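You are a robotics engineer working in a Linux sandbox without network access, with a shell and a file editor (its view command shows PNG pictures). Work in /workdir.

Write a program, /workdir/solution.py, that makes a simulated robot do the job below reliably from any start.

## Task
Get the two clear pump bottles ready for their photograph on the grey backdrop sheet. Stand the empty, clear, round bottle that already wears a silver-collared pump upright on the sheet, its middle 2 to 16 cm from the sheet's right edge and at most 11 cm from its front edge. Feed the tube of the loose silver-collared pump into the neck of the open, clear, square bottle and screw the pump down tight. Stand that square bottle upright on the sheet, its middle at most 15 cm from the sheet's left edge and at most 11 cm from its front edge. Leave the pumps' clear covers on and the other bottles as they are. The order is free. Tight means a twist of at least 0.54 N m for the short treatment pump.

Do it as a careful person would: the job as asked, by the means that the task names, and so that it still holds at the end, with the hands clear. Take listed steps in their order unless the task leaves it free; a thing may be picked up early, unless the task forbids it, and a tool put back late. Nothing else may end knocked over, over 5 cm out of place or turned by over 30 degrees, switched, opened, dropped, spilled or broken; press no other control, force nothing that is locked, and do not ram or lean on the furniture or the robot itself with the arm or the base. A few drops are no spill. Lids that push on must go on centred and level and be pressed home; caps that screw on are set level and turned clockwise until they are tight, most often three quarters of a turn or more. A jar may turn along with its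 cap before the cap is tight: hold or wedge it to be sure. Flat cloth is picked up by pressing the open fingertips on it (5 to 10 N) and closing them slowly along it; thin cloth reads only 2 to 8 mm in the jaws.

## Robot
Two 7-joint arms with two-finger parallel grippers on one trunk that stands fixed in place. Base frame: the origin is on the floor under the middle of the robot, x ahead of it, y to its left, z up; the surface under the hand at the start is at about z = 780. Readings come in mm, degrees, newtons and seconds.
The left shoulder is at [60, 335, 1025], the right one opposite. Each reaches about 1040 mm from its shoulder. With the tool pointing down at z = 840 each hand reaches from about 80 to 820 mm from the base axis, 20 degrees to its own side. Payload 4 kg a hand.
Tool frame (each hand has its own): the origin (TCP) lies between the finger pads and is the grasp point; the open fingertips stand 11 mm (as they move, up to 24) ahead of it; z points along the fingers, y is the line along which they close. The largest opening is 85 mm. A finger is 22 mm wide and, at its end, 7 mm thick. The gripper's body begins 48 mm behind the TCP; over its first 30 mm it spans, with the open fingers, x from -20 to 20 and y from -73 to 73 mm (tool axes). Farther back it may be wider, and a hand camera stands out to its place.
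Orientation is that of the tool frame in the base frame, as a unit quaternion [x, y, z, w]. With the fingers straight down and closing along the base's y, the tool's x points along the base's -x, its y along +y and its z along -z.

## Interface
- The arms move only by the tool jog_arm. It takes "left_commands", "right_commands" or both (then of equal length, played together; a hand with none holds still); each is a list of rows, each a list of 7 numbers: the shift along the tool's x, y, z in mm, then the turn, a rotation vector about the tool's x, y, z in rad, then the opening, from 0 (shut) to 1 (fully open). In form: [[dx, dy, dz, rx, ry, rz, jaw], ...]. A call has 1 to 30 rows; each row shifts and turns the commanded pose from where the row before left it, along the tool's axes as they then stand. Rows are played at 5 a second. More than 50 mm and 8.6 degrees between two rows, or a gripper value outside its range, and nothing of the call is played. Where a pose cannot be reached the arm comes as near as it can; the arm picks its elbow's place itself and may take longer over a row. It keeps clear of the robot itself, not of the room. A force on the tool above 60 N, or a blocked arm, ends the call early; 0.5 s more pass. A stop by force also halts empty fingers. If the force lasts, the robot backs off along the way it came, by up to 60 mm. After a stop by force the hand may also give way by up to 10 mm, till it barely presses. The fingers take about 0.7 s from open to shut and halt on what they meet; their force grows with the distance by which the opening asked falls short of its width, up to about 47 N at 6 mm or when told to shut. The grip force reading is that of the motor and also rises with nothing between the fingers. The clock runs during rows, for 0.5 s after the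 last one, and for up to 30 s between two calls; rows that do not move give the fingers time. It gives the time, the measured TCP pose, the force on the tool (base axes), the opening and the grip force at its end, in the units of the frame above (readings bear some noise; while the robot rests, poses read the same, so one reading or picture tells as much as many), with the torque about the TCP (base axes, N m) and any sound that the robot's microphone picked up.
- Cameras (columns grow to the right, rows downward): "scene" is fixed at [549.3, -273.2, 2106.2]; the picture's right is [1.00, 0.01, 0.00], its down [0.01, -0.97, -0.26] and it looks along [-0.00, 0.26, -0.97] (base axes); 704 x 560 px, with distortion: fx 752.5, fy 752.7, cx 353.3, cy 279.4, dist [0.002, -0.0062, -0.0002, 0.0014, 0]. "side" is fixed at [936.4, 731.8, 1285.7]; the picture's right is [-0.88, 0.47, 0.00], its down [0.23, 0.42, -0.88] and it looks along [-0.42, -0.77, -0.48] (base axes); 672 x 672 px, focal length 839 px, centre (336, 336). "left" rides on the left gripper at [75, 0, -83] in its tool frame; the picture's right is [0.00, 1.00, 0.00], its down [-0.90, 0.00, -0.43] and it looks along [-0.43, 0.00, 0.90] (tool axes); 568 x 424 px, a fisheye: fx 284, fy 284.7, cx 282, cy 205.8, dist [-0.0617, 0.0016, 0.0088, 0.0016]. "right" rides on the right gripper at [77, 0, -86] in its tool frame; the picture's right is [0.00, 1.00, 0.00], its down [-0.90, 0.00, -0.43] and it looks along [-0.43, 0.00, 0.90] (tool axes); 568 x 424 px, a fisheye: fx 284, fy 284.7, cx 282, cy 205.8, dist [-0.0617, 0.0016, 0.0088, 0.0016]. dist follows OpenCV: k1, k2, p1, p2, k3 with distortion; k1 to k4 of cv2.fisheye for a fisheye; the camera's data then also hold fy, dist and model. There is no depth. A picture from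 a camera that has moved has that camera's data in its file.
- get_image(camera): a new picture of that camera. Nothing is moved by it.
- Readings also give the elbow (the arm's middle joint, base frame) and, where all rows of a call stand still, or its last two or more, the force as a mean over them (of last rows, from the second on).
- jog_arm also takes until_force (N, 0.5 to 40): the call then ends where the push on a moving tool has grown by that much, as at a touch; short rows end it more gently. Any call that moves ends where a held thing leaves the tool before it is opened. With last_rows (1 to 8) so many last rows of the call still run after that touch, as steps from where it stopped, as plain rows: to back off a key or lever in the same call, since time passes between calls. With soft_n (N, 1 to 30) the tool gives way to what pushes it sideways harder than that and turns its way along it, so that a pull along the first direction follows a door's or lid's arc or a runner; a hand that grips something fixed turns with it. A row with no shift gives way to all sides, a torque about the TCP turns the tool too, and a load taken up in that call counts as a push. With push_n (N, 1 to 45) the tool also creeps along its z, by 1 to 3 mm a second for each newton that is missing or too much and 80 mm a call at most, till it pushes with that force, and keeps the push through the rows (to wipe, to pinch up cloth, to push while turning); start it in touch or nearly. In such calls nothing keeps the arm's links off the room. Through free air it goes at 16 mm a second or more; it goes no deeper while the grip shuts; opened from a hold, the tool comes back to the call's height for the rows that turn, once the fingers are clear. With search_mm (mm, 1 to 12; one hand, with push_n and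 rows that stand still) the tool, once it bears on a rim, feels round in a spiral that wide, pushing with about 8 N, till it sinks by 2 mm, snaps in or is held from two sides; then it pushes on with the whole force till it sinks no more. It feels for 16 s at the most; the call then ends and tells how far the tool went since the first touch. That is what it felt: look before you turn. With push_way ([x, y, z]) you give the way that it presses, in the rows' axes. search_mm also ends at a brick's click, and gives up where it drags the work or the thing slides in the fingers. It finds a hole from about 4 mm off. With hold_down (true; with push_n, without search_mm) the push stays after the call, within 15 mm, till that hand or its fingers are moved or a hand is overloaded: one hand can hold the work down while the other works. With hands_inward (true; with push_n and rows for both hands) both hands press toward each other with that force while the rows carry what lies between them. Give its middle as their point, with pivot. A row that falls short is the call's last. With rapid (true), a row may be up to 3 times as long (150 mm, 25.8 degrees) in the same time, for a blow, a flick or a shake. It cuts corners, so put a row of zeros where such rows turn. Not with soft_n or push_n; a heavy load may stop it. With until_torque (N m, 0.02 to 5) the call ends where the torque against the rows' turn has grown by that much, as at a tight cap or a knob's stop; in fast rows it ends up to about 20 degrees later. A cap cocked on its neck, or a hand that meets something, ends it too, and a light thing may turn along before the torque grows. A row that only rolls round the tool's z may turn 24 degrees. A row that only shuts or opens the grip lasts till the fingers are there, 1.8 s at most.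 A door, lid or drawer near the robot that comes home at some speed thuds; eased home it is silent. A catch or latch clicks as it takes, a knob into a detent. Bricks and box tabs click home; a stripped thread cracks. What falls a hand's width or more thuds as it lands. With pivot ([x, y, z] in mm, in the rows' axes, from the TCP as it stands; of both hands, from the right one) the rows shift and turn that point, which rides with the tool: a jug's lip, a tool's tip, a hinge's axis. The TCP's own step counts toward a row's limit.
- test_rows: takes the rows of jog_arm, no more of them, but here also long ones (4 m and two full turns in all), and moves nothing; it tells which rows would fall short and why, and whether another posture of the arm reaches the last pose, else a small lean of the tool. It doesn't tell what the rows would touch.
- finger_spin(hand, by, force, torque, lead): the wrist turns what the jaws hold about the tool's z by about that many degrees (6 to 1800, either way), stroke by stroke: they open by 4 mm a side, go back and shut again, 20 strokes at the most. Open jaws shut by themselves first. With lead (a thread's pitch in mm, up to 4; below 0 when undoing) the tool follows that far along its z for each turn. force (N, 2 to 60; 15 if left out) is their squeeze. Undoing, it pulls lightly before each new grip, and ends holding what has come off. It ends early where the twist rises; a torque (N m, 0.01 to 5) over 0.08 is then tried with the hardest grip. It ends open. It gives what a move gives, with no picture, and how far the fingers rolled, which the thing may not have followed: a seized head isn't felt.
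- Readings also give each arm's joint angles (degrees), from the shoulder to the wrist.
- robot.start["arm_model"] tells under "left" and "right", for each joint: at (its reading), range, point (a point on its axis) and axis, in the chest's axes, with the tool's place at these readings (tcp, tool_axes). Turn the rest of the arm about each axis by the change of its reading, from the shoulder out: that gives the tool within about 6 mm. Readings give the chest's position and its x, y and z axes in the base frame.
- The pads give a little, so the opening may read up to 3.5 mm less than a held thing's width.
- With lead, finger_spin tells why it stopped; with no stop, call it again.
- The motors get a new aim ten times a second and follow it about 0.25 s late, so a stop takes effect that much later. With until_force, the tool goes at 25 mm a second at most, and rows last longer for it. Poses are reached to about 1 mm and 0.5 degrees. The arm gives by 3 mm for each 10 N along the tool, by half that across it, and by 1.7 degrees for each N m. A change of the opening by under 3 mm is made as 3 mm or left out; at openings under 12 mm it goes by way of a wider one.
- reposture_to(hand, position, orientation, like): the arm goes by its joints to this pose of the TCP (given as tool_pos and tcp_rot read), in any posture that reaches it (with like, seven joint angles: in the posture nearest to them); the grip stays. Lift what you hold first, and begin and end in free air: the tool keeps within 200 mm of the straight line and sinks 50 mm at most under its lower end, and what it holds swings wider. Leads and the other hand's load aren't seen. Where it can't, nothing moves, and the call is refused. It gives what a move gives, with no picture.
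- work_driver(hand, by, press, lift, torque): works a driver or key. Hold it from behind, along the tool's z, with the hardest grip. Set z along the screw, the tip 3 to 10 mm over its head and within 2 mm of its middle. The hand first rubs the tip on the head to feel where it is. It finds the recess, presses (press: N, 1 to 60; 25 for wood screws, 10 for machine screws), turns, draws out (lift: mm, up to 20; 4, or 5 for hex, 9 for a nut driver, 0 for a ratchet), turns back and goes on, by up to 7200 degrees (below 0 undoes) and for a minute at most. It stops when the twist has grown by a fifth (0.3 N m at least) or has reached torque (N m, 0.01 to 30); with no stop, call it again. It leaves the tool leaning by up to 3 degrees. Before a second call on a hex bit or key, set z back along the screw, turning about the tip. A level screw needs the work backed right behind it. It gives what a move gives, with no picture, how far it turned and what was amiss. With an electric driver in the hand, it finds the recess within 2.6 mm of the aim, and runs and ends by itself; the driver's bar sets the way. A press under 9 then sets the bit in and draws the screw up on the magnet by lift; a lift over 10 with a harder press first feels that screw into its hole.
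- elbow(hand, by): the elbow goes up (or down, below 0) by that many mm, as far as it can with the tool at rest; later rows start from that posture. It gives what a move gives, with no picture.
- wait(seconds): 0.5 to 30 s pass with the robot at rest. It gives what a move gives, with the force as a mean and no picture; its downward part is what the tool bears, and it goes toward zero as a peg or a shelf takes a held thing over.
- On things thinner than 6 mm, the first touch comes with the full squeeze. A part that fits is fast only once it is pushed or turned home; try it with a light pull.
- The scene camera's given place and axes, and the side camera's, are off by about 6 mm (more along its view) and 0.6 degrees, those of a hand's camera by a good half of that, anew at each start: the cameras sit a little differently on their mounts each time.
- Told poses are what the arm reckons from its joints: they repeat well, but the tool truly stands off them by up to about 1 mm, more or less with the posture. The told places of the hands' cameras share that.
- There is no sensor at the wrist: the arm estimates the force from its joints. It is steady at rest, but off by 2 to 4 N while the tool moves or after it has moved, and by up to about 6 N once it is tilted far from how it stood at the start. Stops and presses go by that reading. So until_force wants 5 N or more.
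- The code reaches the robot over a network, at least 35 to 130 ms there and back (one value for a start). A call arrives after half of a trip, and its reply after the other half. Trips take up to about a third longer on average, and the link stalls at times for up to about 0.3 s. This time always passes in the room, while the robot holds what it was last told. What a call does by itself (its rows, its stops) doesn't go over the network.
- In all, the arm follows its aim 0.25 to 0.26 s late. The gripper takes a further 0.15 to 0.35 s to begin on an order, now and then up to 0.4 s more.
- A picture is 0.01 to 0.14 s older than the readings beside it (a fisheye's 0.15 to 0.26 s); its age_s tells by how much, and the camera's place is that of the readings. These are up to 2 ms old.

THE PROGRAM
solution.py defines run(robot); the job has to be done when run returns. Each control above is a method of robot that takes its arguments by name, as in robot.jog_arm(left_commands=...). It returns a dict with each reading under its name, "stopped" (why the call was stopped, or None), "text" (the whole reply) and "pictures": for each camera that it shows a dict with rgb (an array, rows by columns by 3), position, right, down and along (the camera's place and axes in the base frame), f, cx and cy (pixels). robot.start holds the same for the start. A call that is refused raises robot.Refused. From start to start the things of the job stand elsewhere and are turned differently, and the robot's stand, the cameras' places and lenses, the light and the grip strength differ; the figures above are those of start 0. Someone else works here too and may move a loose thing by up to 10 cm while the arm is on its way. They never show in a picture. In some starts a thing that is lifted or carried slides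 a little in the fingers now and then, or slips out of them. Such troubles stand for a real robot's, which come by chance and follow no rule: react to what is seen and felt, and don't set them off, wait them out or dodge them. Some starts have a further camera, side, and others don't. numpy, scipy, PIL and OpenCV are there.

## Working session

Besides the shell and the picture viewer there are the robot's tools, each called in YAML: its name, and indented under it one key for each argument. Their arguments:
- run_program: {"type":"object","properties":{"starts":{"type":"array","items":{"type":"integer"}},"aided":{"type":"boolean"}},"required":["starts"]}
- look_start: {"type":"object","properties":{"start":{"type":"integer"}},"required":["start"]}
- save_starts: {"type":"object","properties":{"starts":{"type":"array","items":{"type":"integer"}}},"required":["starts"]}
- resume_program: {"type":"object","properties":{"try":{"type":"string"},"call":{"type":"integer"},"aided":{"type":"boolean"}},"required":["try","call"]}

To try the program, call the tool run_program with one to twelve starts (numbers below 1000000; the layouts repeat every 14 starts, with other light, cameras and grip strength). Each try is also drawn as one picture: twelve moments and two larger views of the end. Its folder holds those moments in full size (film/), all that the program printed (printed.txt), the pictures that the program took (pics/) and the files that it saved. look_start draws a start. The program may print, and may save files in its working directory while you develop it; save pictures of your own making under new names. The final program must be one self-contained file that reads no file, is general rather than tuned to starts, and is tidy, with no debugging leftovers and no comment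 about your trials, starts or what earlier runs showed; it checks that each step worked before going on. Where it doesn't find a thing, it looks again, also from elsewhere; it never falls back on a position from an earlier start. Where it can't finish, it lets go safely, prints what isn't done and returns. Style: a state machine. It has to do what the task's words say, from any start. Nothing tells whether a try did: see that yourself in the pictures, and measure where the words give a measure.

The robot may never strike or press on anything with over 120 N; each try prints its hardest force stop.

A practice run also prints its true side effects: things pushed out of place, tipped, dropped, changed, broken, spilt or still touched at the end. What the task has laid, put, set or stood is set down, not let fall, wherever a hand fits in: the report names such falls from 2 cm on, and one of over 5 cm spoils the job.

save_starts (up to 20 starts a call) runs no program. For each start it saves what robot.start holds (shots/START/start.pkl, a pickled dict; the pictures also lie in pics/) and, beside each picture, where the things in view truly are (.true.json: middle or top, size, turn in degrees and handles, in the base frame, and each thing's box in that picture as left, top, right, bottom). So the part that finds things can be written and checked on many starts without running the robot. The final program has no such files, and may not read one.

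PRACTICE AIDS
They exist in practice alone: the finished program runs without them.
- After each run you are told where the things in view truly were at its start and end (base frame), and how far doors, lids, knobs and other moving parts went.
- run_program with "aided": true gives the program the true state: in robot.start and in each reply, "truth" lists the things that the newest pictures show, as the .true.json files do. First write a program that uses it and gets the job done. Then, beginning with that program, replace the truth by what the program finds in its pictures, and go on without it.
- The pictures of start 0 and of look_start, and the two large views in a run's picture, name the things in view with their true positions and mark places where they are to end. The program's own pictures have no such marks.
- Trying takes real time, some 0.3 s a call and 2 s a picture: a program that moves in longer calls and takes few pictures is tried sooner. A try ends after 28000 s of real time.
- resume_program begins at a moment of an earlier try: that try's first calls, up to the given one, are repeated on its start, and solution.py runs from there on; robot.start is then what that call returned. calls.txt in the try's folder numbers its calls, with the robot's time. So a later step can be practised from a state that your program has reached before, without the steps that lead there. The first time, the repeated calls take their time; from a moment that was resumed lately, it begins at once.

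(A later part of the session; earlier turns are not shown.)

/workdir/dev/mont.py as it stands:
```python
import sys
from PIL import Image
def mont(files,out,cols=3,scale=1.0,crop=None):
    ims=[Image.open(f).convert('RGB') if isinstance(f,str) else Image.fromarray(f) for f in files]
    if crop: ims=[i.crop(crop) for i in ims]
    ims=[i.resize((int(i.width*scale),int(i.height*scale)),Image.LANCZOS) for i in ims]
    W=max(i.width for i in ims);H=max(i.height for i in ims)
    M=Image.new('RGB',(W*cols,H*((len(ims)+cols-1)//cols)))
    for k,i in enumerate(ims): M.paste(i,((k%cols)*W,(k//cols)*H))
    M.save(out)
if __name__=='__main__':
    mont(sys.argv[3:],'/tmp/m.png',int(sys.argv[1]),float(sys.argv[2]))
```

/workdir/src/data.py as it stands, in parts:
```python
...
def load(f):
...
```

run_program:
  starts: [100002,213459,327812,440023,551234,662345,773456,884567,995678,123459,234570,345681]

```text
start 100002: the program ran to its end; ended at 305 s after 158 calls; force stops 0; side effects: none; picture: runs/020_start100002/film.png
truly, at the start (base frame, mm): round bottle middle [758.0, -34.0, 799.0], turned 103.0 degrees; backdrop's right end top [718.0, -165.0, 780.0], turned -90.0 degrees; square bottle middle [567.0, 110.0, 838.0], turned 72.0 degrees; backdrop's left end top [718.0, 268.0, 780.0], turned -90.0 degrees; overcap middle [487.0, -121.0, 794.0], turned -89.0 degrees; clear square bottle pump head middle [485.0, -121.0, 794.0], slid to -0.0 (shut 0.0, open 5.0); short treatment pump middle [553.0, -121.0, 794.0], turned -89.0 degrees; round bottle middle [717.0, 111.0, 799.0], turned 2.0 degrees; round bottle middle [755.0, 111.0, 799.0], turned 2.0 degrees; round bottle middle [793.0, 112.0, 799.0], turned 1.0 degrees; slim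 bottle middle [795.0, 410.0, 854.0], turned -90.0 degrees; round bottle middle [830.0, 114.0, 799.0], turned -179.0 degrees; slim bottle middle [785.0, 475.0, 854.0], turned -90.0 degrees; treatment pump middle [768.0, -31.0, 799.0], turned 103.0 degrees
truly, at the end (base frame, mm): round bottle middle [717.0, -164.0, 843.0], turned 56.0 degrees; backdrop's right end top [718.0, -165.0, 780.0], turned -90.0 degrees; square bottle middle [716.0, 265.0, 839.0], turned 45.0 degrees; backdrop's left end top [718.0, 268.0, 780.0], turned -90.0 degrees; overcap middle [717.0, -164.0, 923.0], turned 56.0 degrees; clear round bottle pump head middle [717.0, -164.0, 925.0], slid to -0.0 (shut 0.0, open 5.0); treatment pump middle [717.0, -164.0, 853.0], turned 56.0 degrees; overcap middle [716.0, 265.0, 915.0], turned -109.0 degrees; clear square bottle pump head middle [716.0, 265.0, 917.0], slid to -0.0 (shut 0.0, open 5.0); short treatment pump middle [716.0, 265.0, 849.0], turned -109.0 degrees; round bottle middle [717.0, 111.0, 799.0], turned 2.0 degrees; round bottle middle [755.0, 111.0, 799.0], turned 2.0 degrees; round bottle middle [793.0, 112.0, 799.0], turned 1.0 degrees; round bottle middle [830.0, 114.0, 799.0], turned -179.0 degrees; overcap middle [827.0, -447.0, 927.0], turned -90.0 degrees; clear lotion sample bottle pump head middle [827.0, -447.0, 929.0], slid to -0.0 (shut 0.0, open 5.0)
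truly, parts that move: clear square bottle pump head slides from 0 (shut) to 5 (open) mm: -0 at the start, -0 to -0 on the way, -0 at the end; clear lotion sample bottle pump head slides from 0 (shut) to 5 (open) mm: -0 at the start, -0 to -0 on the way, -0 at the end; clear round bottle pump head slides from 0 (shut) to 5 (open) mm: -0 at the start, -0 to -0 on the way, -0 at the end
Both bottles stand ready on the sheet.

start 213459: the program ran to its end; ended at 298 s after 158 calls; force stops 0; side effects: none; picture: runs/020_start213459/film.png
truly, at the start (base frame, mm): round bottle middle [758.0, -83.0, 799.0], turned 103.0 degrees; backdrop's right end top [718.0, -215.0, 780.0], turned -90.0 degrees; square bottle middle [573.0, 49.0, 838.0], turned 141.0 degrees; backdrop's left end top [718.0, 218.0, 780.0], turned -90.0 degrees; overcap middle [487.0, -171.0, 794.0], turned -89.0 degrees; clear square bottle pump head middle [485.0, -171.0, 794.0], slid to -0.0 (shut 0.0, open 5.0); short treatment pump middle [553.0, -171.0, 794.0], turned -89.0 degrees; round bottle middle [717.0, 61.0, 799.0], turned 2.0 degrees
truly, at the end (base frame, mm): round bottle middle [718.0, -214.0, 843.0], turned 56.0 degrees; backdrop's right end top [718.0, -215.0, 780.0], turned -90.0 degrees; square bottle middle [718.0, 213.0, 838.0], turned 134.0 degrees; backdrop's left end top [718.0, 218.0, 780.0], turned -90.0 degrees; overcap middle [718.0, -214.0, 923.0], turned 56.0 degrees; clear round bottle pump head middle [718.0, -214.0, 925.0], slid to -0.0 (shut 0.0, open 5.0); overcap middle [718.0, 213.0, 915.0], turned -114.0 degrees; clear square bottle pump head middle [718.0, 213.0, 917.0], slid to -0.0 (shut 0.0, open 5.0); treatment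 pump middle [718.0, -214.0, 853.0], turned 56.0 degrees; short treatment pump middle [718.0, 213.0, 849.0], turned -114.0 degrees; round bottle middle [717.0, 61.0, 799.0], turned 2.0 degrees; round bottle middle [755.0, 61.0, 799.0], turned 2.0 degrees; round bottle middle [793.0, 62.0, 799.0], turned 1.0 degrees; round bottle middle [830.0, 64.0, 799.0], turned -179.0 degrees; slim bottle middle [795.0, 360.0, 854.0], turned -90.0 degrees; overcap middle [827.0, -497.0, 927.0], turned -90.0 degrees
truly, parts that move: clear square bottle pump head slides from 0 (shut) to 5 (open) mm: -0 at the start, -0 to -0 on the way, -0 at the end; clear round bottle pump head slides from 0 (shut) to 5 (open) mm: -0 at the start, -0 to -0 on the way, -0 at the end; brown slim bottle pump head slides from 0 (shut) to 5 (open) mm: -0 at the start, -0 to -0 on the way, -0 at the end; clear lotion sample bottle pump head slides from 0 (shut) to 5 (open) mm: -0 at the start, -0 to -0 on the way, -0 at the end
Both bottles stand ready on the sheet.

start 327812: the program ran to its end; ended at 311 s after 158 calls; force stops 0; side effects: none; picture: runs/020_start327812/film.png
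truly, at the start (base frame, mm): round bottle middle [758.0, -84.0, 799.0], turned 103.0 degrees; backdrop's right end top [718.0, -215.0, 780.0], turned -90.0 degrees; square bottle middle [550.0, 62.0, 838.0], turned 9.0 degrees; backdrop's left end top [718.0, 218.0, 780.0], turned -90.0 degrees; overcap middle [487.0, -171.0, 794.0], turned -89.0 degrees; clear square bottle pump head middle [485.0, -171.0, 794.0], slid to -0.0 (shut 0.0, open 5.0); short treatment pump middle [553.0, -171.0, 794.0], turned -89.0 degrees; round bottle middle [717.0, 61.0, 799.0], turned 2.0 degrees
truly, at the end (base frame, mm): round bottle middle [718.0, -215.0, 843.0], turned 56.0 degrees; backdrop's right end top [718.0, -215.0, 780.0], turned -90.0 degrees; square bottle middle [713.0, 218.0, 838.0], turned 45.0 degrees; backdrop's left end top [718.0, 218.0, 780.0], turned -90.0 degrees; overcap middle [718.0, -215.0, 923.0], turned 56.0 degrees; clear round bottle pump head middle [718.0, -214.0, 925.0], slid to -0.0 (shut 0.0, open 5.0); overcap middle [713.0, 218.0, 915.0], turned -106.0 degrees; clear square bottle pump head middle [713.0, 218.0, 917.0], slid to -0.0 (shut 0.0, open 5.0); treatment pump middle [718.0, -215.0, 853.0], turned 56.0 degrees; short treatment pump middle [713.0, 218.0, 849.0], turned -106.0 degrees; round bottle middle [717.0, 61.0, 799.0], turned 2.0 degrees; round bottle middle [755.0, 61.0, 799.0], turned 2.0 degrees; round bottle middle [793.0, 62.0, 799.0], turned 1.0 degrees; slim bottle middle [795.0, 360.0, 854.0], turned -90.0 degrees; round bottle middle [830.0, 64.0, 799.0], turned -179.0 degrees; overcap middle [827.0, -497.0, 927.0], turned -90.0 degrees
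truly, parts that move: clear square bottle pump head slides from 0 (shut) to 5 (open) mm: -0 at the start, -0 to -0 on the way, -0 at the end; clear round bottle pump head slides from 0 (shut) to 5 (open) mm: -0 at the start, -0 to -0 on the way, -0 at the end; clear lotion sample bottle pump head slides from 0 (shut) to 5 (open) mm: -0 at the start, -0 to -0 on the way, -0 at the end
Both bottles stand ready on the sheet.

start 440023: the program ran to its end; ended at 448 s after 271 calls; force stops 0; side effects: none; picture: runs/020_start440023/film.png
truly, at the start (base frame, mm): round bottle middle [808.0, -134.0, 799.0], turned 103.0 degrees; backdrop's right end top [768.0, -265.0, 780.0], turned -90.0 degrees; square bottle middle [611.0, 15.0, 838.0], turned 99.0 degrees; backdrop's left end top [768.0, 168.0, 780.0], turned -90.0 degrees; overcap middle [537.0, -221.0, 794.0], turned -89.0 degrees; clear square bottle pump head middle [535.0, -221.0, 794.0], slid to -0.0 (shut 0.0, open 5.0); short treatment pump middle [603.0, -221.0, 794.0], turned -89.0 degrees; round bottle middle [767.0, 11.0, 799.0], turned 2.0 degrees; slim bottle middle [845.0, 310.0, 854.0], turned -90.0 degrees; slim bottle middle [835.0, 375.0, 854.0], turned -90.0 degrees; round bottle middle [805.0, 11.0, 799.0], turned 2.0 degrees; overcap middle [840.0, 445.0, 946.0], turned -90.0 degrees; brown slim bottle pump head middle [840.0, 445.0, 948.0], slid to -0.0 (shut 0.0, open 5.0); medium treatment pump middle [840.0, 445.0, 864.0], turned -90.0 degrees; round bottle middle [843.0, 12.0, 799.0], turned 1.0 degrees
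truly, at the end (base frame, mm): round bottle middle [767.0, -264.0, 843.0], turned 56.0 degrees; backdrop's right end top [768.0, -265.0, 780.0], turned -90.0 degrees; square bottle middle [765.0, 167.0, 839.0], turned 135.0 degrees; backdrop's left end top [768.0, 168.0, 780.0], turned -90.0 degrees; overcap middle [765.0, 167.0, 915.0], turned -113.0 degrees; clear square bottle pump head middle [765.0, 167.0, 917.0], slid to -0.0 (shut 0.0, open 5.0); overcap middle [767.0, -264.0, 923.0], turned 56.0 degrees; clear round bottle pump head middle [767.0, -264.0, 925.0], slid to -0.0 (shut 0.0, open 5.0); short treatment pump middle [765.0, 167.0, 849.0], turned -113.0 degrees; treatment pump middle [767.0, -264.0, 853.0], turned 56.0 degrees; round bottle middle [767.0, 11.0, 799.0], turned 2.0 degrees; round bottle middle [805.0, 11.0, 799.0], turned 2.0 degrees; slim bottle middle [845.0, 310.0, 854.0], turned -90.0 degrees; round bottle middle [843.0, 12.0, 799.0], turned 1.0 degrees; overcap middle [840.0, 445.0, 946.0], turned -90.0 degrees; brown slim bottle pump head middle [840.0, 445.0, 948.0], slid to -0.0 (shut 0.0, open 5.0)
truly, parts that move: clear square bottle pump head slides from 0 (shut) to 5 (open) mm: -0 at the start, -0 to -0 on the way, -0 at the end; brown slim bottle pump head slides from 0 (shut) to 5 (open) mm: -0 at the start, -0 to -0 on the way, -0 at the end; clear round bottle pump head slides from 0 (shut) to 5 (open) mm: -0 at the start, -0 to -0 on the way, -0 at the end; clear lotion sample bottle pump head slides from 0 (shut) to 5 (open) mm: -0 at the start, -0 to -0 on the way, -0 at the end
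fetch_square: the open square bottle is not where it was
fetch_square: the open square bottle is not where it was
fetch_square: the open square bottle is not where it was
fetch_square: the open square bottle is not where it was
fetch_square: the open square bottle is not where it was
Both bottles stand ready on the sheet.

start 551234: the program ran to its end; ended at 313 s after 159 calls; force stops 0; side effects: none; picture: runs/020_start551234/film.png
truly, at the start (base frame, mm): round bottle middle [708.0, -134.0, 799.0], turned 103.0 degrees; backdrop's right end top [668.0, -265.0, 780.0], turned -90.0 degrees; square bottle middle [514.0, 7.0, 838.0], turned 20.0 degrees; backdrop's left end top [668.0, 168.0, 780.0], turned -90.0 degrees; overcap middle [437.0, -204.0, 793.0], turned -90.0 degrees; clear square bottle pump head middle [435.0, -204.0, 793.0], slid to -0.0 (shut 0.0, open 5.0); short treatment pump middle [503.0, -204.0, 793.0], turned -90.0 degrees; round bottle middle [667.0, 11.0, 799.0], turned 2.0 degrees; slim bottle middle [745.0, 310.0, 854.0], turned -90.0 degrees; round bottle middle [705.0, 11.0, 799.0], turned 2.0 degrees; overcap middle [777.0, -547.0, 927.0], turned -90.0 degrees; clear lotion sample bottle pump head middle [777.0, -547.0, 929.0], slid to -0.0 (shut 0.0, open 5.0); overcap middle [740.0, 445.0, 946.0], turned -90.0 degrees; brown slim bottle pump head middle [740.0, 445.0, 948.0], slid to -0.0 (shut 0.0, open 5.0); slim bottle middle [735.0, 375.0, 854.0], turned -90.0 degrees; treatment pump middle [777.0, -547.0, 857.0], turned -90.0 degrees
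truly, at the end (base frame, mm): round bottle middle [662.0, -265.0, 843.0], turned 56.0 degrees; backdrop's right end top [668.0, -265.0, 780.0], turned -90.0 degrees; square bottle middle [665.0, 166.0, 838.0], turned 44.0 degrees; backdrop's left end top [668.0, 168.0, 780.0], turned -90.0 degrees; overcap middle [662.0, -265.0, 924.0], turned 56.0 degrees; clear round bottle pump head middle [662.0, -265.0, 925.0], slid to -0.0 (shut 0.0, open 5.0); overcap middle [665.0, 166.0, 915.0], turned -46.0 degrees; clear square bottle pump head middle [665.0, 166.0, 917.0], slid to -0.0 (shut 0.0, open 5.0); treatment pump middle [662.0, -265.0, 853.0], turned 56.0 degrees; short treatment pump middle [665.0, 166.0, 849.0], turned -46.0 degrees; round bottle middle [667.0, 11.0, 799.0], turned 2.0 degrees; slim bottle middle [745.0, 310.0, 854.0], turned -90.0 degrees; round bottle middle [705.0, 11.0, 799.0], turned 2.0 degrees; round bottle middle [743.0, 12.0, 799.0], turned 1.0 degrees; overcap middle [740.0, 445.0, 946.0], turned -90.0 degrees; brown slim bottle pump head middle [740.0, 445.0, 948.0], slid to -0.0 (shut 0.0, open 5.0)
truly, parts that move: clear square bottle pump head slides from 0 (shut) to 5 (open) mm: -0 at the start, -0 to -0 on the way, -0 at the end; clear lotion sample bottle pump head slides from 0 (shut) to 5 (open) mm: -0 at the start, -0 to -0 on the way, -0 at the end; brown slim bottle pump head slides from 0 (shut) to 5 (open) mm: -0 at the start, -0 to -0 on the way, -0 at the end; clear round bottle pump head slides from 0 (shut) to 5 (open) mm: -0 at the start, -0 to -0 on the way, -0 at the end
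Both bottles stand ready on the sheet.

start 662345: the program ran to its end; ended at 294 s after 158 calls; force stops 0; side effects: none; picture: runs/020_start662345/film.png
truly, at the start (base frame, mm): round bottle middle [758.0, -133.0, 799.0], turned 103.0 degrees; backdrop's right end top [718.0, -265.0, 780.0], turned -90.0 degrees; square bottle middle [575.0, -12.0, 838.0], turned -114.0 degrees; backdrop's left end top [718.0, 168.0, 780.0], turned -90.0 degrees; overcap middle [487.0, -221.0, 794.0], turned -89.0 degrees; clear square bottle pump head middle [485.0, -221.0, 794.0], slid to -0.0 (shut 0.0, open 5.0); short treatment pump middle [553.0, -221.0, 794.0], turned -89.0 degrees; round bottle middle [717.0, 11.0, 799.0], turned 2.0 degrees
truly, at the end (base frame, mm): round bottle middle [717.0, -261.0, 843.0], turned 57.0 degrees; backdrop's right end top [718.0, -265.0, 780.0], turned -90.0 degrees; square bottle middle [710.0, 171.0, 839.0], turned -135.0 degrees; backdrop's left end top [718.0, 168.0, 780.0], turned -90.0 degrees; overcap middle [710.0, 171.0, 915.0], turned -116.0 degrees; clear square bottle pump head middle [711.0, 171.0, 917.0], slid to -0.0 (shut 0.0, open 5.0); overcap middle [717.0, -261.0, 923.0], turned 57.0 degrees; clear round bottle pump head middle [717.0, -261.0, 925.0], slid to -0.0 (shut 0.0, open 5.0); short treatment pump middle [710.0, 171.0, 849.0], turned -116.0 degrees; treatment pump middle [717.0, -261.0, 853.0], turned 57.0 degrees; round bottle middle [717.0, 11.0, 799.0], turned 2.0 degrees; round bottle middle [755.0, 11.0, 799.0], turned 2.0 degrees; slim bottle middle [795.0, 310.0, 854.0], turned -90.0 degrees; round bottle middle [793.0, 12.0, 799.0], turned 1.0 degrees;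 overcap middle [790.0, 445.0, 946.0], turned -90.0 degrees; brown slim bottle pump head middle [790.0, 445.0, 948.0], slid to -0.0 (shut 0.0, open 5.0)
truly, parts that move: clear square bottle pump head slides from 0 (shut) to 5 (open) mm: -0 at the start, -0 to -0 on the way, -0 at the end; brown slim bottle pump head slides from 0 (shut) to 5 (open) mm: -0 at the start, -0 to -0 on the way, -0 at the end; clear round bottle pump head slides from 0 (shut) to 5 (open) mm: -0 at the start, -0 to -0 on the way, -0 at the end; clear lotion sample bottle pump head slides from 0 (shut) to 5 (open) mm: -0 at the start, -0 to -0 on the way, -0 at the end
Both bottles stand ready on the sheet.

start 773456: the program ran to its end; ended at 310 s after 163 calls; force stops 0; side effects: none; picture: runs/020_start773456/film.png
truly, at the start (base frame, mm): round bottle middle [708.0, -134.0, 799.0], turned 103.0 degrees; backdrop's right end top [668.0, -265.0, 780.0], turned -90.0 degrees; square bottle middle [514.0, 7.0, 838.0], turned 20.0 degrees; backdrop's left end top [668.0, 168.0, 780.0], turned -90.0 degrees; overcap middle [437.0, -204.0, 793.0], turned -90.0 degrees; clear square bottle pump head middle [435.0, -204.0, 793.0], slid to -0.0 (shut 0.0, open 5.0); short treatment pump middle [503.0, -204.0, 793.0], turned -90.0 degrees; round bottle middle [667.0, 11.0, 799.0], turned 2.0 degrees; overcap middle [777.0, -547.0, 927.0], turned -90.0 degrees; clear lotion sample bottle pump head middle [777.0, -547.0, 929.0], slid to -0.0 (shut 0.0, open 5.0); treatment pump middle [777.0, -547.0, 857.0], turned -90.0 degrees; drip tray middle [725.0, -495.0, 791.0], turned -90.0 degrees
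truly, at the end (base frame, mm): round bottle middle [669.0, -264.0, 843.0], turned 56.0 degrees; backdrop's right end top [668.0, -265.0, 780.0], turned -90.0 degrees; square bottle middle [666.0, 170.0, 838.0], turned 45.0 degrees; backdrop's left end top [668.0, 168.0, 780.0], turned -90.0 degrees; overcap middle [666.0, 170.0, 915.0], turned -44.0 degrees; clear square bottle pump head middle [666.0, 170.0, 917.0], slid to -0.0 (shut 0.0, open 5.0); overcap middle [669.0, -264.0, 924.0], turned 56.0 degrees; clear round bottle pump head middle [669.0, -264.0, 925.0], slid to -0.0 (shut 0.0, open 5.0); short treatment pump middle [666.0, 170.0, 849.0], turned -44.0 degrees; treatment pump middle [669.0, -264.0, 853.0], turned 56.0 degrees; round bottle middle [667.0, 11.0, 799.0], turned 2.0 degrees; slim bottle middle [745.0, 310.0, 854.0], turned -90.0 degrees; round bottle middle [705.0, 11.0, 799.0], turned 2.0 degrees; round bottle middle [743.0, 12.0, 799.0], turned 1.0 degrees; overcap middle [740.0, 445.0, 946.0], turned -90.0 degrees; brown slim bottle pump head middle [740.0, 445.0, 948.0], slid to -0.0 (shut 0.0, open 5.0)
truly, parts that move: clear square bottle pump head slides from 0 (shut) to 5 (open) mm: -0 at the start, -0 to -0 on the way, -0 at the end; clear lotion sample bottle pump head slides from 0 (shut) to 5 (open) mm: -0 at the start, -0 to -0 on the way, -0 at the end; brown slim bottle pump head slides from 0 (shut) to 5 (open) mm: -0 at the start, -0 to -0 on the way, -0 at the end; clear round bottle pump head slides from 0 (shut) to 5 (open) mm: -0 at the start, -0 to -0 on the way, -0 at the end
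Both bottles stand ready on the sheet.

start 884567: the program ran to its end; ended at 415 s after 243 calls; force stops 0; side effects: none; picture: runs/020_start884567/film.png
truly, at the start (base frame, mm): round bottle middle [758.0, -134.0, 799.0], turned 103.0 degrees; backdrop's right end top [718.0, -265.0, 780.0], turned -90.0 degrees; square bottle middle [575.0, -12.0, 838.0], turned -114.0 degrees; backdrop's left end top [718.0, 168.0, 780.0], turned -90.0 degrees; overcap middle [487.0, -221.0, 794.0], turned -89.0 degrees; clear square bottle pump head middle [485.0, -221.0, 794.0], slid to -0.0 (shut 0.0, open 5.0); short treatment pump middle [553.0, -221.0, 794.0], turned -89.0 degrees; round bottle middle [717.0, 11.0, 799.0], turned 2.0 degrees; round bottle middle [755.0, 11.0, 799.0], turned 2.0 degrees
truly, at the end (base frame, mm): round bottle middle [712.0, -270.0, 843.0], turned 56.0 degrees; backdrop's right end top [718.0, -265.0, 780.0], turned -90.0 degrees; square bottle middle [716.0, 165.0, 838.0], turned -136.0 degrees; backdrop's left end top [718.0, 168.0, 780.0], turned -90.0 degrees; overcap middle [716.0, 165.0, 915.0], turned 104.0 degrees; clear square bottle pump head middle [716.0, 165.0, 917.0], slid to -0.0 (shut 0.0, open 5.0); overcap middle [712.0, -270.0, 923.0], turned 56.0 degrees; clear round bottle pump head middle [712.0, -270.0, 925.0], slid to -0.0 (shut 0.0, open 5.0); short treatment pump middle [716.0, 165.0, 849.0], turned 104.0 degrees; treatment pump middle [712.0, -270.0, 853.0], turned 56.0 degrees; round bottle middle [717.0, 11.0, 799.0], turned 2.0 degrees; round bottle middle [755.0, 11.0, 799.0], turned 2.0 degrees; slim bottle middle [795.0, 310.0, 854.0], turned -90.0 degrees; round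 bottle middle [793.0, 12.0, 799.0], turned 1.0 degrees; overcap middle [790.0, 445.0, 946.0], turned -90.0 degrees; brown slim bottle pump head middle [790.0, 445.0, 948.0], slid to -0.0 (shut 0.0, open 5.0)
truly, parts that move: clear square bottle pump head slides from 0 (shut) to 5 (open) mm: -0 at the start, -0 to -0 on the way, -0 at the end; brown slim bottle pump head slides from 0 (shut) to 5 (open) mm: -0 at the start, -0 to -0 on the way, -0 at the end; clear round bottle pump head slides from 0 (shut) to 5 (open) mm: -0 at the start, -0 to -0 on the way, -0 at the end; clear lotion sample bottle pump head slides from 0 (shut) to 5 (open) mm: -0 at the start, -0 to -0 on the way, -0 at the end; scale tare key slides from 0 (shut) to 2 (open) mm: -0 at the start, -0 to -0 on the way, -0 at the end
fetch_pump: the loose pump slipped out of the right hand
Both bottles stand ready on the sheet.

start 995678: the program ran to its end; ended at 311 s after 159 calls; force stops 0; side effects: none; picture: runs/020_start995678/film.png
truly, at the start (base frame, mm): round bottle middle [708.0, -134.0, 799.0], turned 103.0 degrees; backdrop's right end top [668.0, -265.0, 780.0], turned -90.0 degrees; square bottle middle [514.0, 7.0, 838.0], turned 20.0 degrees; backdrop's left end top [668.0, 168.0, 780.0], turned -90.0 degrees; short treatment pump middle [503.0, -204.0, 793.0], turned -90.0 degrees; clear square bottle pump head middle [435.0, -204.0, 793.0], slid to -0.0 (shut 0.0, open 5.0); overcap middle [437.0, -204.0, 793.0], turned -90.0 degrees; treatment pump middle [718.0, -131.0, 799.0], turned 103.0 degrees; round bottle middle [667.0, 11.0, 799.0], turned 2.0 degrees; clear round bottle pump head middle [789.0, -115.0, 799.0], slid to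 -0.0 (shut 0.0, open 5.0); overcap middle [787.0, -115.0, 799.0], turned 103.0 degrees; round bottle middle [705.0, 11.0, 799.0], turned 2.0 degrees; slim bottle middle [745.0, 310.0, 854.0], turned -90.0 degrees; overcap middle [777.0, -547.0, 927.0], turned -90.0 degrees; clear lotion sample bottle pump head middle [777.0, -547.0, 929.0], slid to -0.0 (shut 0.0, open 5.0); drip tray middle [725.0, -495.0, 791.0], turned -90.0 degrees
truly, at the end (base frame, mm): round bottle middle [666.0, -263.0, 843.0], turned 56.0 degrees; backdrop's right end top [668.0, -265.0, 780.0], turned -90.0 degrees; square bottle middle [666.0, 165.0, 838.0], turned 45.0 degrees; backdrop's left end top [668.0, 168.0, 780.0], turned -90.0 degrees; overcap middle [666.0, 165.0, 915.0], turned -46.0 degrees; clear square bottle pump head middle [666.0, 165.0, 917.0], slid to -0.0 (shut 0.0, open 5.0); overcap middle [666.0, -263.0, 923.0], turned 56.0 degrees; clear round bottle pump head middle [666.0, -263.0, 925.0], slid to -0.0 (shut 0.0, open 5.0); short treatment pump middle [666.0, 165.0, 849.0], turned -46.0 degrees; treatment pump middle [666.0, -263.0, 853.0], turned 56.0 degrees; round bottle middle [667.0, 11.0, 799.0], turned 2.0 degrees; slim bottle middle [745.0, 310.0, 854.0], turned -90.0 degrees; round bottle middle [705.0, 11.0, 799.0], turned 2.0 degrees; round bottle middle [743.0, 12.0, 799.0], turned 1.0 degrees; overcap middle [740.0, 445.0, 946.0], turned -90.0 degrees; brown slim bottle pump head middle [740.0, 445.0, 948.0], slid to -0.0 (shut 0.0, open 5.0)
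truly, parts that move: clear square bottle pump head slides from 0 (shut) to 5 (open) mm: -0 at the start, -0 to -0 on the way, -0 at the end; clear round bottle pump head slides from 0 (shut) to 5 (open) mm: -0 at the start, -0 to -0 on the way, -0 at the end; clear lotion sample bottle pump head slides from 0 (shut) to 5 (open) mm: -0 at the start, -0 to -0 on the way, -0 at the end; brown slim bottle pump head slides from 0 (shut) to 5 (open) mm: -0 at the start, -0 to -0 on the way, -0 at the end
Both bottles stand ready on the sheet.

start 123459: the program ran to its end; ended at 313 s after 167 calls; force stops 0; side effects: none; picture: runs/020_start123459/film.png
truly, at the start (base frame, mm): round bottle middle [758.0, -84.0, 799.0], turned 103.0 degrees; backdrop's right end top [718.0, -215.0, 780.0], turned -90.0 degrees; square bottle middle [569.0, 60.0, 838.0], turned -134.0 degrees; backdrop's left end top [718.0, 218.0, 780.0], turned -90.0 degrees; round bottle middle [717.0, 61.0, 799.0], turned 2.0 degrees; overcap middle [487.0, -171.0, 794.0], turned -89.0 degrees; clear square bottle pump head middle [485.0, -171.0, 794.0], slid to -0.0 (shut 0.0, open 5.0); short treatment pump middle [553.0, -171.0, 794.0], turned -89.0 degrees; round bottle middle [755.0, 61.0, 799.0], turned 2.0 degrees; round bottle middle [793.0, 62.0, 799.0], turned 1.0 degrees; slim bottle middle [795.0, 360.0, 854.0], turned -90.0 degrees; round bottle middle [830.0, 64.0, 799.0], turned -179.0 degrees; slim bottle middle [785.0, 425.0, 854.0], turned -90.0 degrees; overcap middle [790.0, 495.0, 946.0], turned -90.0 degrees; brown slim bottle pump head middle [790.0, 495.0, 948.0], slid to -0.0 (shut 0.0, open 5.0); medium treatment pump middle [790.0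, 495.0, 864.0], turned -90.0 degrees
truly, at the end (base frame, mm): round bottle middle [718.0, -216.0, 843.0], turned 56.0 degrees; backdrop's right end top [718.0, -215.0, 780.0], turned -90.0 degrees; square bottle middle [718.0, 216.0, 838.0], turned -138.0 degrees; backdrop's left end top [718.0, 218.0, 780.0], turned -90.0 degrees; overcap middle [718.0, -216.0, 923.0], turned 56.0 degrees; clear round bottle pump head middle [718.0, -216.0, 925.0], slid to -0.0 (shut 0.0, open 5.0); overcap middle [718.0, 216.0, 915.0], turned -111.0 degrees; clear square bottle pump head middle [718.0, 216.0, 917.0], slid to -0.0 (shut 0.0, open 5.0); treatment pump middle [718.0, -216.0, 853.0], turned 56.0 degrees; short treatment pump middle [718.0, 216.0, 849.0], turned -111.0 degrees; round bottle middle [717.0, 61.0, 799.0], turned 2.0 degrees; round bottle middle [755.0, 61.0, 799.0], turned 2.0 degrees; round bottle middle [793.0, 62.0, 799.0], turned 1.0 degrees; slim bottle middle [795.0, 360.0, 854.0], turned -90.0 degrees; round bottle middle [830.0, 64.0, 799.0], turned -179.0 degrees; overcap middle [827.0, -497.0, 927.0], turned -90.0 degrees
truly, parts that move: clear square bottle pump head slides from 0 (shut) to 5 (open) mm: -0 at the start, -0 to -0 on the way, -0 at the end; brown slim bottle pump head slides from 0 (shut) to 5 (open) mm: -0 at the start, -0 to -0 on the way, -0 at the end; clear round bottle pump head slides from 0 (shut) to 5 (open) mm: -0 at the start, -0 to -0 on the way, -0 at the end; clear lotion sample bottle pump head slides from 0 (shut) to 5 (open) mm: -0 at the start, -0 to -0 on the way, -0 at the end
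Both bottles stand ready on the sheet.

start 234570: the program ran to its end; ended at 312 s after 158 calls; force stops 0; side effects: none; picture: runs/020_start234570/film.png
truly, at the start (base frame, mm): round bottle middle [758.0, -33.0, 799.0], turned 103.0 degrees; backdrop's right end top [718.0, -165.0, 780.0], turned -90.0 degrees; square bottle middle [567.0, 110.0, 838.0], turned 72.0 degrees; backdrop's left end top [718.0, 268.0, 780.0], turned -90.0 degrees; overcap middle [487.0, -104.0, 793.0], turned -90.0 degrees; clear square bottle pump head middle [485.0, -103.0, 793.0], slid to -0.0 (shut 0.0, open 5.0); short treatment pump middle [553.0, -104.0, 793.0], turned -90.0 degrees; round bottle middle [717.0, 111.0, 799.0], turned 2.0 degrees; slim bottle middle [795.0, 410.0, 854.0], turned -90.0 degrees; round bottle middle [755.0, 111.0, 799.0], turned 2.0 degrees; slim bottle middle [785.0, 475.0, 854.0], turned -90.0 degrees; overcap middle [790.0, 545.0, 946.0], turned -90.0 degrees; brown slim bottle pump head middle [790.0, 545.0, 948.0], slid to -0.0 (shut 0.0, open 5.0); round bottle middle [793.0, 112.0, 799.0], turned 1.0 degrees; medium treatment pump middle [790.0, 545.0, 864.0], turned -90.0 degrees
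truly, at the end (base frame, mm): round bottle middle [717.0, -163.0, 843.0], turned 57.0 degrees; backdrop's right end top [718.0, -165.0, 780.0], turned -90.0 degrees; square bottle middle [715.0, 269.0, 839.0], turned 45.0 degrees; backdrop's left end top [718.0, 268.0, 780.0], turned -90.0 degrees; overcap middle [717.0, -163.0, 923.0], turned 57.0 degrees; clear round bottle pump head middle [717.0, -163.0, 925.0], slid to -0.0 (shut 0.0, open 5.0); treatment pump middle [717.0, -163.0, 853.0], turned 57.0 degrees; overcap middle [715.0, 269.0, 915.0], turned -46.0 degrees; clear square bottle pump head middle [715.0, 269.0, 917.0], slid to -0.0 (shut 0.0, open 5.0); short treatment pump middle [715.0, 269.0, 849.0], turned -46.0 degrees; round bottle middle [717.0, 111.0, 799.0], turned 2.0 degrees; round bottle middle [755.0, 111.0, 799.0], turned 2.0 degrees; round bottle middle [793.0, 112.0, 799.0], turned 1.0 degrees; round bottle middle [830.0, 114.0, 799.0], turned -179.0 degrees; overcap middle [827.0, -447.0, 927.0], turned -90.0 degrees; clear lotion sample bottle pump head middle [827.0, -447.0, 929.0], slid to -0.0 (shut 0.0, open 5.0)
truly, parts that move: clear square bottle pump head slides from 0 (shut) to 5 (open) mm: -0 at the start, -0 to -0 on the way, -0 at the end; brown slim bottle pump head slides from 0 (shut) to 5 (open) mm: -0 at the start, -0 to -0 on the way, -0 at the end; clear lotion sample bottle pump head slides from 0 (shut) to 5 (open) mm: -0 at the start, -0 to -0 on the way, -0 at the end; clear round bottle pump head slides from 0 (shut) to 5 (open) mm: -0 at the start, -0 to -0 on the way, -0 at the end
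Both bottles stand ready on the sheet.

start 345681: the program ran to its end; ended at 301 s after 162 calls; force stops 0; side effects: none; picture: runs/020_start345681/film.png
truly, at the start (base frame, mm): round bottle middle [758.0, -84.0, 799.0], turned 103.0 degrees; backdrop's right end top [718.0, -215.0, 780.0], turned -90.0 degrees; square bottle middle [569.0, 60.0, 838.0], turned -134.0 degrees; backdrop's left end top [718.0, 218.0, 780.0], turned -90.0 degrees; overcap middle [487.0, -154.0, 793.0], turned -90.0 degrees; clear square bottle pump head middle [485.0, -154.0, 793.0], slid to -0.0 (shut 0.0, open 5.0); short treatment pump middle [553.0, -154.0, 793.0], turned -90.0 degrees; round bottle middle [717.0, 61.0, 799.0], turned 2.0 degrees; slim bottle middle [795.0, 360.0, 854.0], turned -90.0 degrees; round bottle middle [755.0, 61.0, 799.0], turned 2.0 degrees; slim bottle middle [785.0, 425.0, 854.0], turned -90.0 degrees; round bottle middle [793.0, 62.0, 799.0], turned 1.0 degrees; overcap middle [790.0, 495.0, 946.0], turned -90.0 degrees; brown slim bottle pump head middle [790.0, 495.0, 948.0], slid to -0.0 (shut 0.0, open 5.0); medium treatment pump middle [790.0, 495.0, 864.0], turned -90.0 degrees; round bottle middle [830.0, 64.0, 799.0], turned -179.0 degrees
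truly, at the end (base frame, mm): round bottle middle [717.0, -215.0, 843.0], turned 56.0 degrees; backdrop's right end top [718.0, -215.0, 780.0], turned -90.0 degrees; square bottle middle [718.0, 217.0, 838.0], turned -135.0 degrees; backdrop's left end top [718.0, 218.0, 780.0], turned -90.0 degrees; overcap middle [717.0, -215.0, 923.0], turned 56.0 degrees; clear round bottle pump head middle [717.0, -215.0, 925.0], slid to -0.0 (shut 0.0, open 5.0); overcap middle [718.0, 217.0, 915.0], turned -44.0 degrees; clear square bottle pump head middle [718.0, 217.0, 917.0], slid to -0.0 (shut 0.0, open 5.0); treatment pump middle [717.0, -215.0, 853.0], turned 56.0 degrees; short treatment pump middle [718.0, 217.0, 849.0], turned -44.0 degrees; round bottle middle [717.0, 61.0, 799.0], turned 2.0 degrees; round bottle middle [755.0, 61.0, 799.0], turned 2.0 degrees; round bottle middle [793.0, 62.0, 799.0], turned 1.0 degrees; round bottle middle [830.0, 64.0, 799.0], turned -179.0 degrees; slim bottle middle [795.0, 360.0, 854.0], turned -90.0 degrees; overcap middle [827.0, -497.0, 927.0], turned -90.0 degrees
truly, parts that move: clear square bottle pump head slides from 0 (shut) to 5 (open) mm: -0 at the start, -0 to -0 on the way, -0 at the end; brown slim bottle pump head slides from 0 (shut) to 5 (open) mm: -0 at the start, -0 to -0 on the way, -0 at the end; clear round bottle pump head slides from 0 (shut) to 5 (open) mm: -0 at the start, -0 to -0 on the way, -0 at the end; clear lotion sample bottle pump head slides from 0 (shut) to 5 (open) mm: -0 at the start, -0 to -0 on the way, -0 at the end
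Both bottles stand ready on the sheet.
```

```bash
cd /workdir; python3 -c "print([s%14 for s in [100002, 213459, 327812, 440023, 551234, 662345, 773456, 884567, 995678, 123459, 234570, 345681]])"; md5sum solution.py; cp solution.py solution_v1.py; ls runs/020_start440023 runs/020_start440023/pics | head -80; head -60 runs/020_start440023/calls.txt | cut -c1-150
```

```text
[0, 1, 2, 3, 12, 5, 12, 5, 12, 7, 0, 7]
c4b9e096ec1db5dbb7961913b4579df1  solution.py
runs/020_start440023:
calls.txt
film
film.png
pics
printed.txt
solution.py

runs/020_start440023/pics:
000_left.json
000_left.png
000_right.json
000_right.png
000_scene.json
000_scene.png
000_side.json
000_side.png
007_left.json
007_left.png
010_left.json
010_left.png
011_right.json
011_right.png
015_right.json
015_right.png
019_left.json
019_left.png
032_left.json
032_left.png
035_left.json
035_left.png
036_right.json
036_right.png
040_right.json
040_right.png
044_left.json
044_left.png
057_left.json
057_left.png
060_left.json
060_left.png
061_right.json
061_right.png
065_right.json
065_right.png
069_left.json
069_left.png
072_left.json
072_left.png
076_left.json
076_left.png
089_left.json
089_left.png
092_left.json
092_left.png
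093_right.json
093_right.png
097_right.json
097_right.png
101_left.json
101_left.png
114_left.json
114_left.png
117_left.json
117_left.png
118_right.json
118_right.png
122_right.json
122_right.png
126_left.json
126_left.png
138_left.json
138_left.png
142_left.json
142_left.png
143_right.json
143_right.png
146_right.json
146_right.png
150_left.json
1 1.3 s jog_arm
2 2.7 s jog_arm
3 3.7 s jog_arm
4 5.5 s jog_arm
5 6.5 s wait
6 6.7 s get_image
7 8.3 s jog_arm
8 9.3 s wait
9 9.4 s get_image
10 9.5 s get_image
11 11.1 s jog_arm
12 12.2 s wait
13 12.3 s get_image
14 18.8 s jog_arm
15 19.8 s wait
16 19.9 s get_image
17 22.4 s wait
18 23.2 s jog_arm
19 24.7 s jog_arm
20 25.9 s jog_arm
21 26.7 s jog_arm
22 27.9 s jog_arm
23 29.6 s jog_arm
24 30.6 s jog_arm
25 31.6 s jog_arm
26 32.6 s wait
27 32.7 s get_image
28 34.3 s jog_arm
29 35.4 s wait
30 35.4 s get_image
31 35.5 s get_image
32 37.1 s jog_arm
33 38.2 s wait
34 38.3 s get_image
35 44.3 s jog_arm
36 45.4 s wait
37 45.5 s get_image
38 48.2 s wait
39 49.0 s jog_arm
40 50.6 s jog_arm
41 51.8 s jog_arm
42 52.5 s jog_arm
43 53.7 s jog_arm
44 55.3 s jog_arm
45 56.4 s jog_arm
46 57.4 s jog_arm
47 58.4 s wait
48 58.5 s get_image
49 60.1 s jog_arm
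50 61.2 s wait
51 61.2 s get_image
52 61.3 s get_image
53 62.9 s jog_arm
54 64.0 s wait
55 64.1 s get_image
56 70.5 s jog_arm
57 71.5 s wait
58 71.6 s get_image
59 73.0 s jog_arm
60 74.1 s wait
```

View /workdir/runs/020_start440023/film.png

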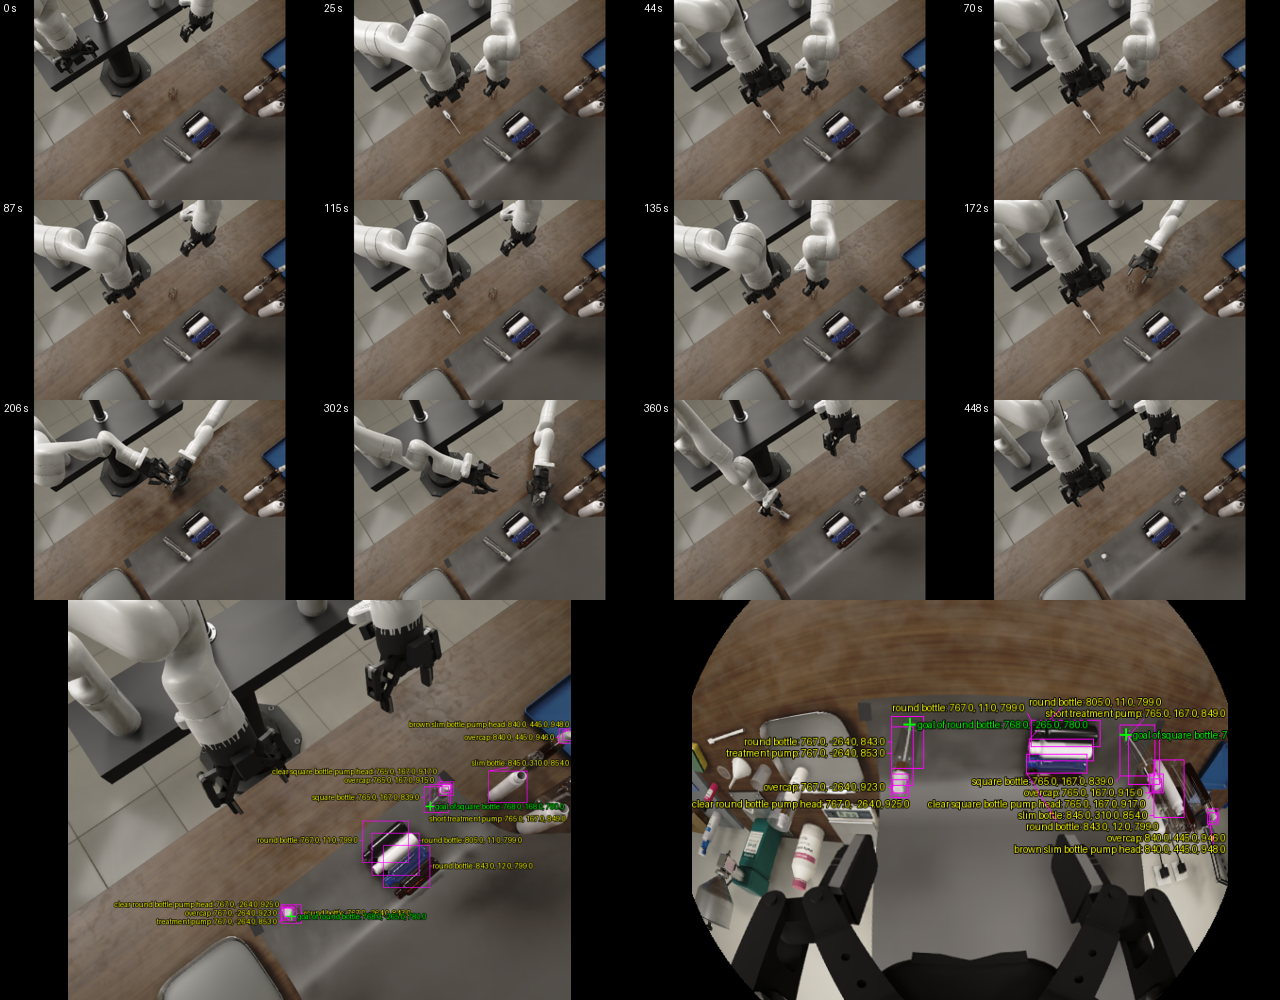

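View /workdir/runs/020_start884567/film.png

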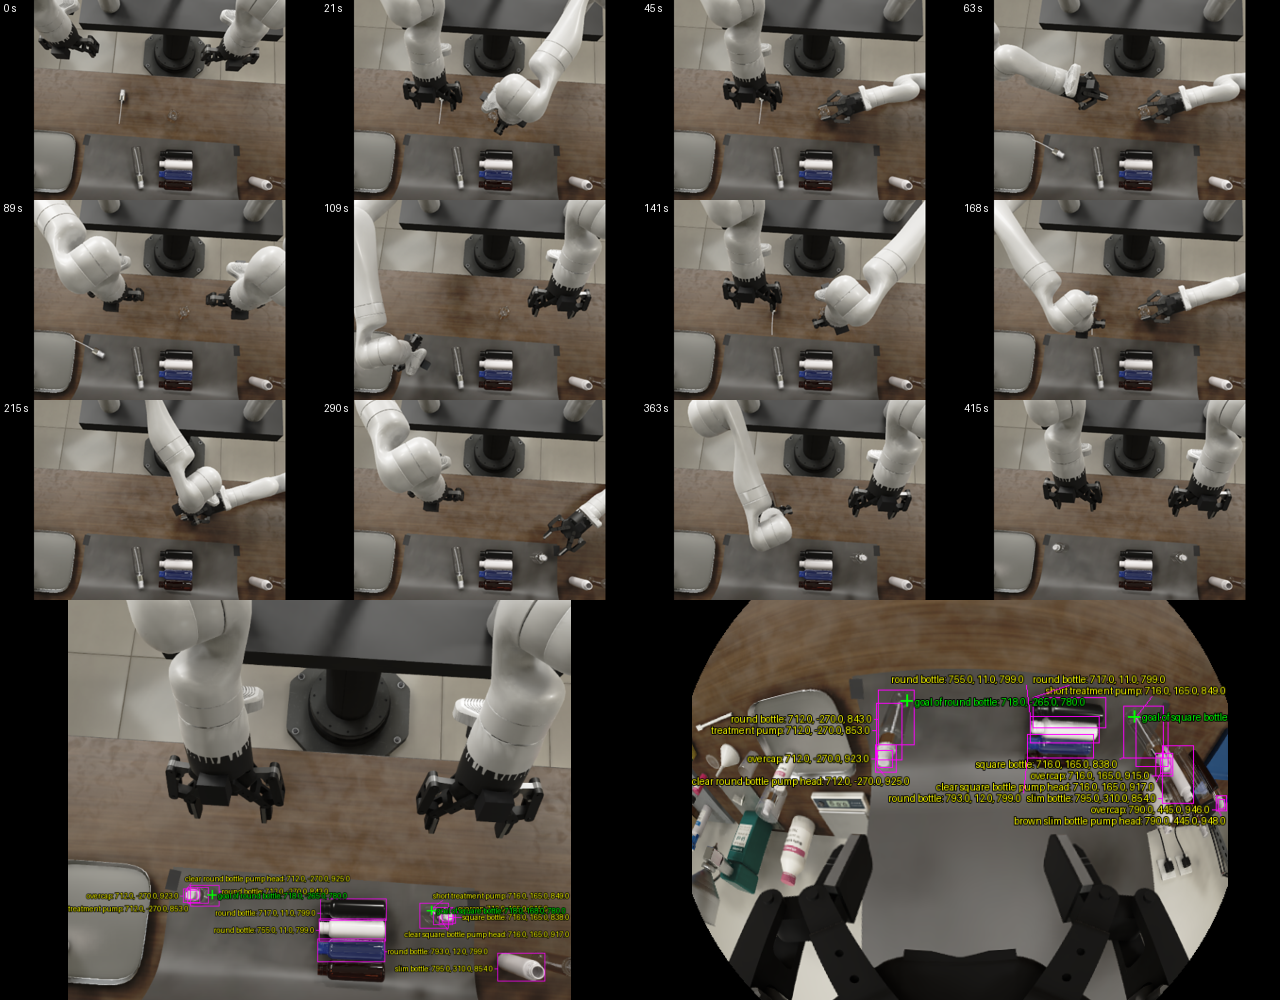

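```bash
cd /workdir; cat runs/020_start440023/pics/019_left.json; cat runs/020_start440023/pics/000_left.json; cat > /tmp/u1.py <<'EOF'
import sys,json; sys.path.insert(0,'/workdir/src')
from data import *
from PIL import Image
def pic(f):
    d=json.load(open(f+'.json')); d['rgb']=np.array(Image.open(f+'.png').convert('RGB')); return d
EOF
```

```text
{"position": [538.6, -7.5, 1016.6], "right": [-0.2982, 0.9545, -0.0056], "down": [0.8625, 0.272, 0.4266], "along": [0.4088, 0.1225, -0.9045], "f": 284.0, "cx": 282.0, "cy": 205.8, "fy": 284.7, "dist": [-0.0617, 0.0016, 0.0088, 0.0016], "model": "fisheye", "age_s": 0.218}{"position": [429.2, 199.4, 1118.5], "right": [-0.0002, 1.0, -0.0004], "down": [0.9026, 0.0003, 0.4305], "along": [0.4305, -0.0003, -0.9026], "f": 284.0, "cx": 282.0, "cy": 205.8, "fy": 284.7, "dist": [-0.0617, 0.0016, 0.0088, 0.0016], "model": "fisheye", "age_s": 0.223}
```

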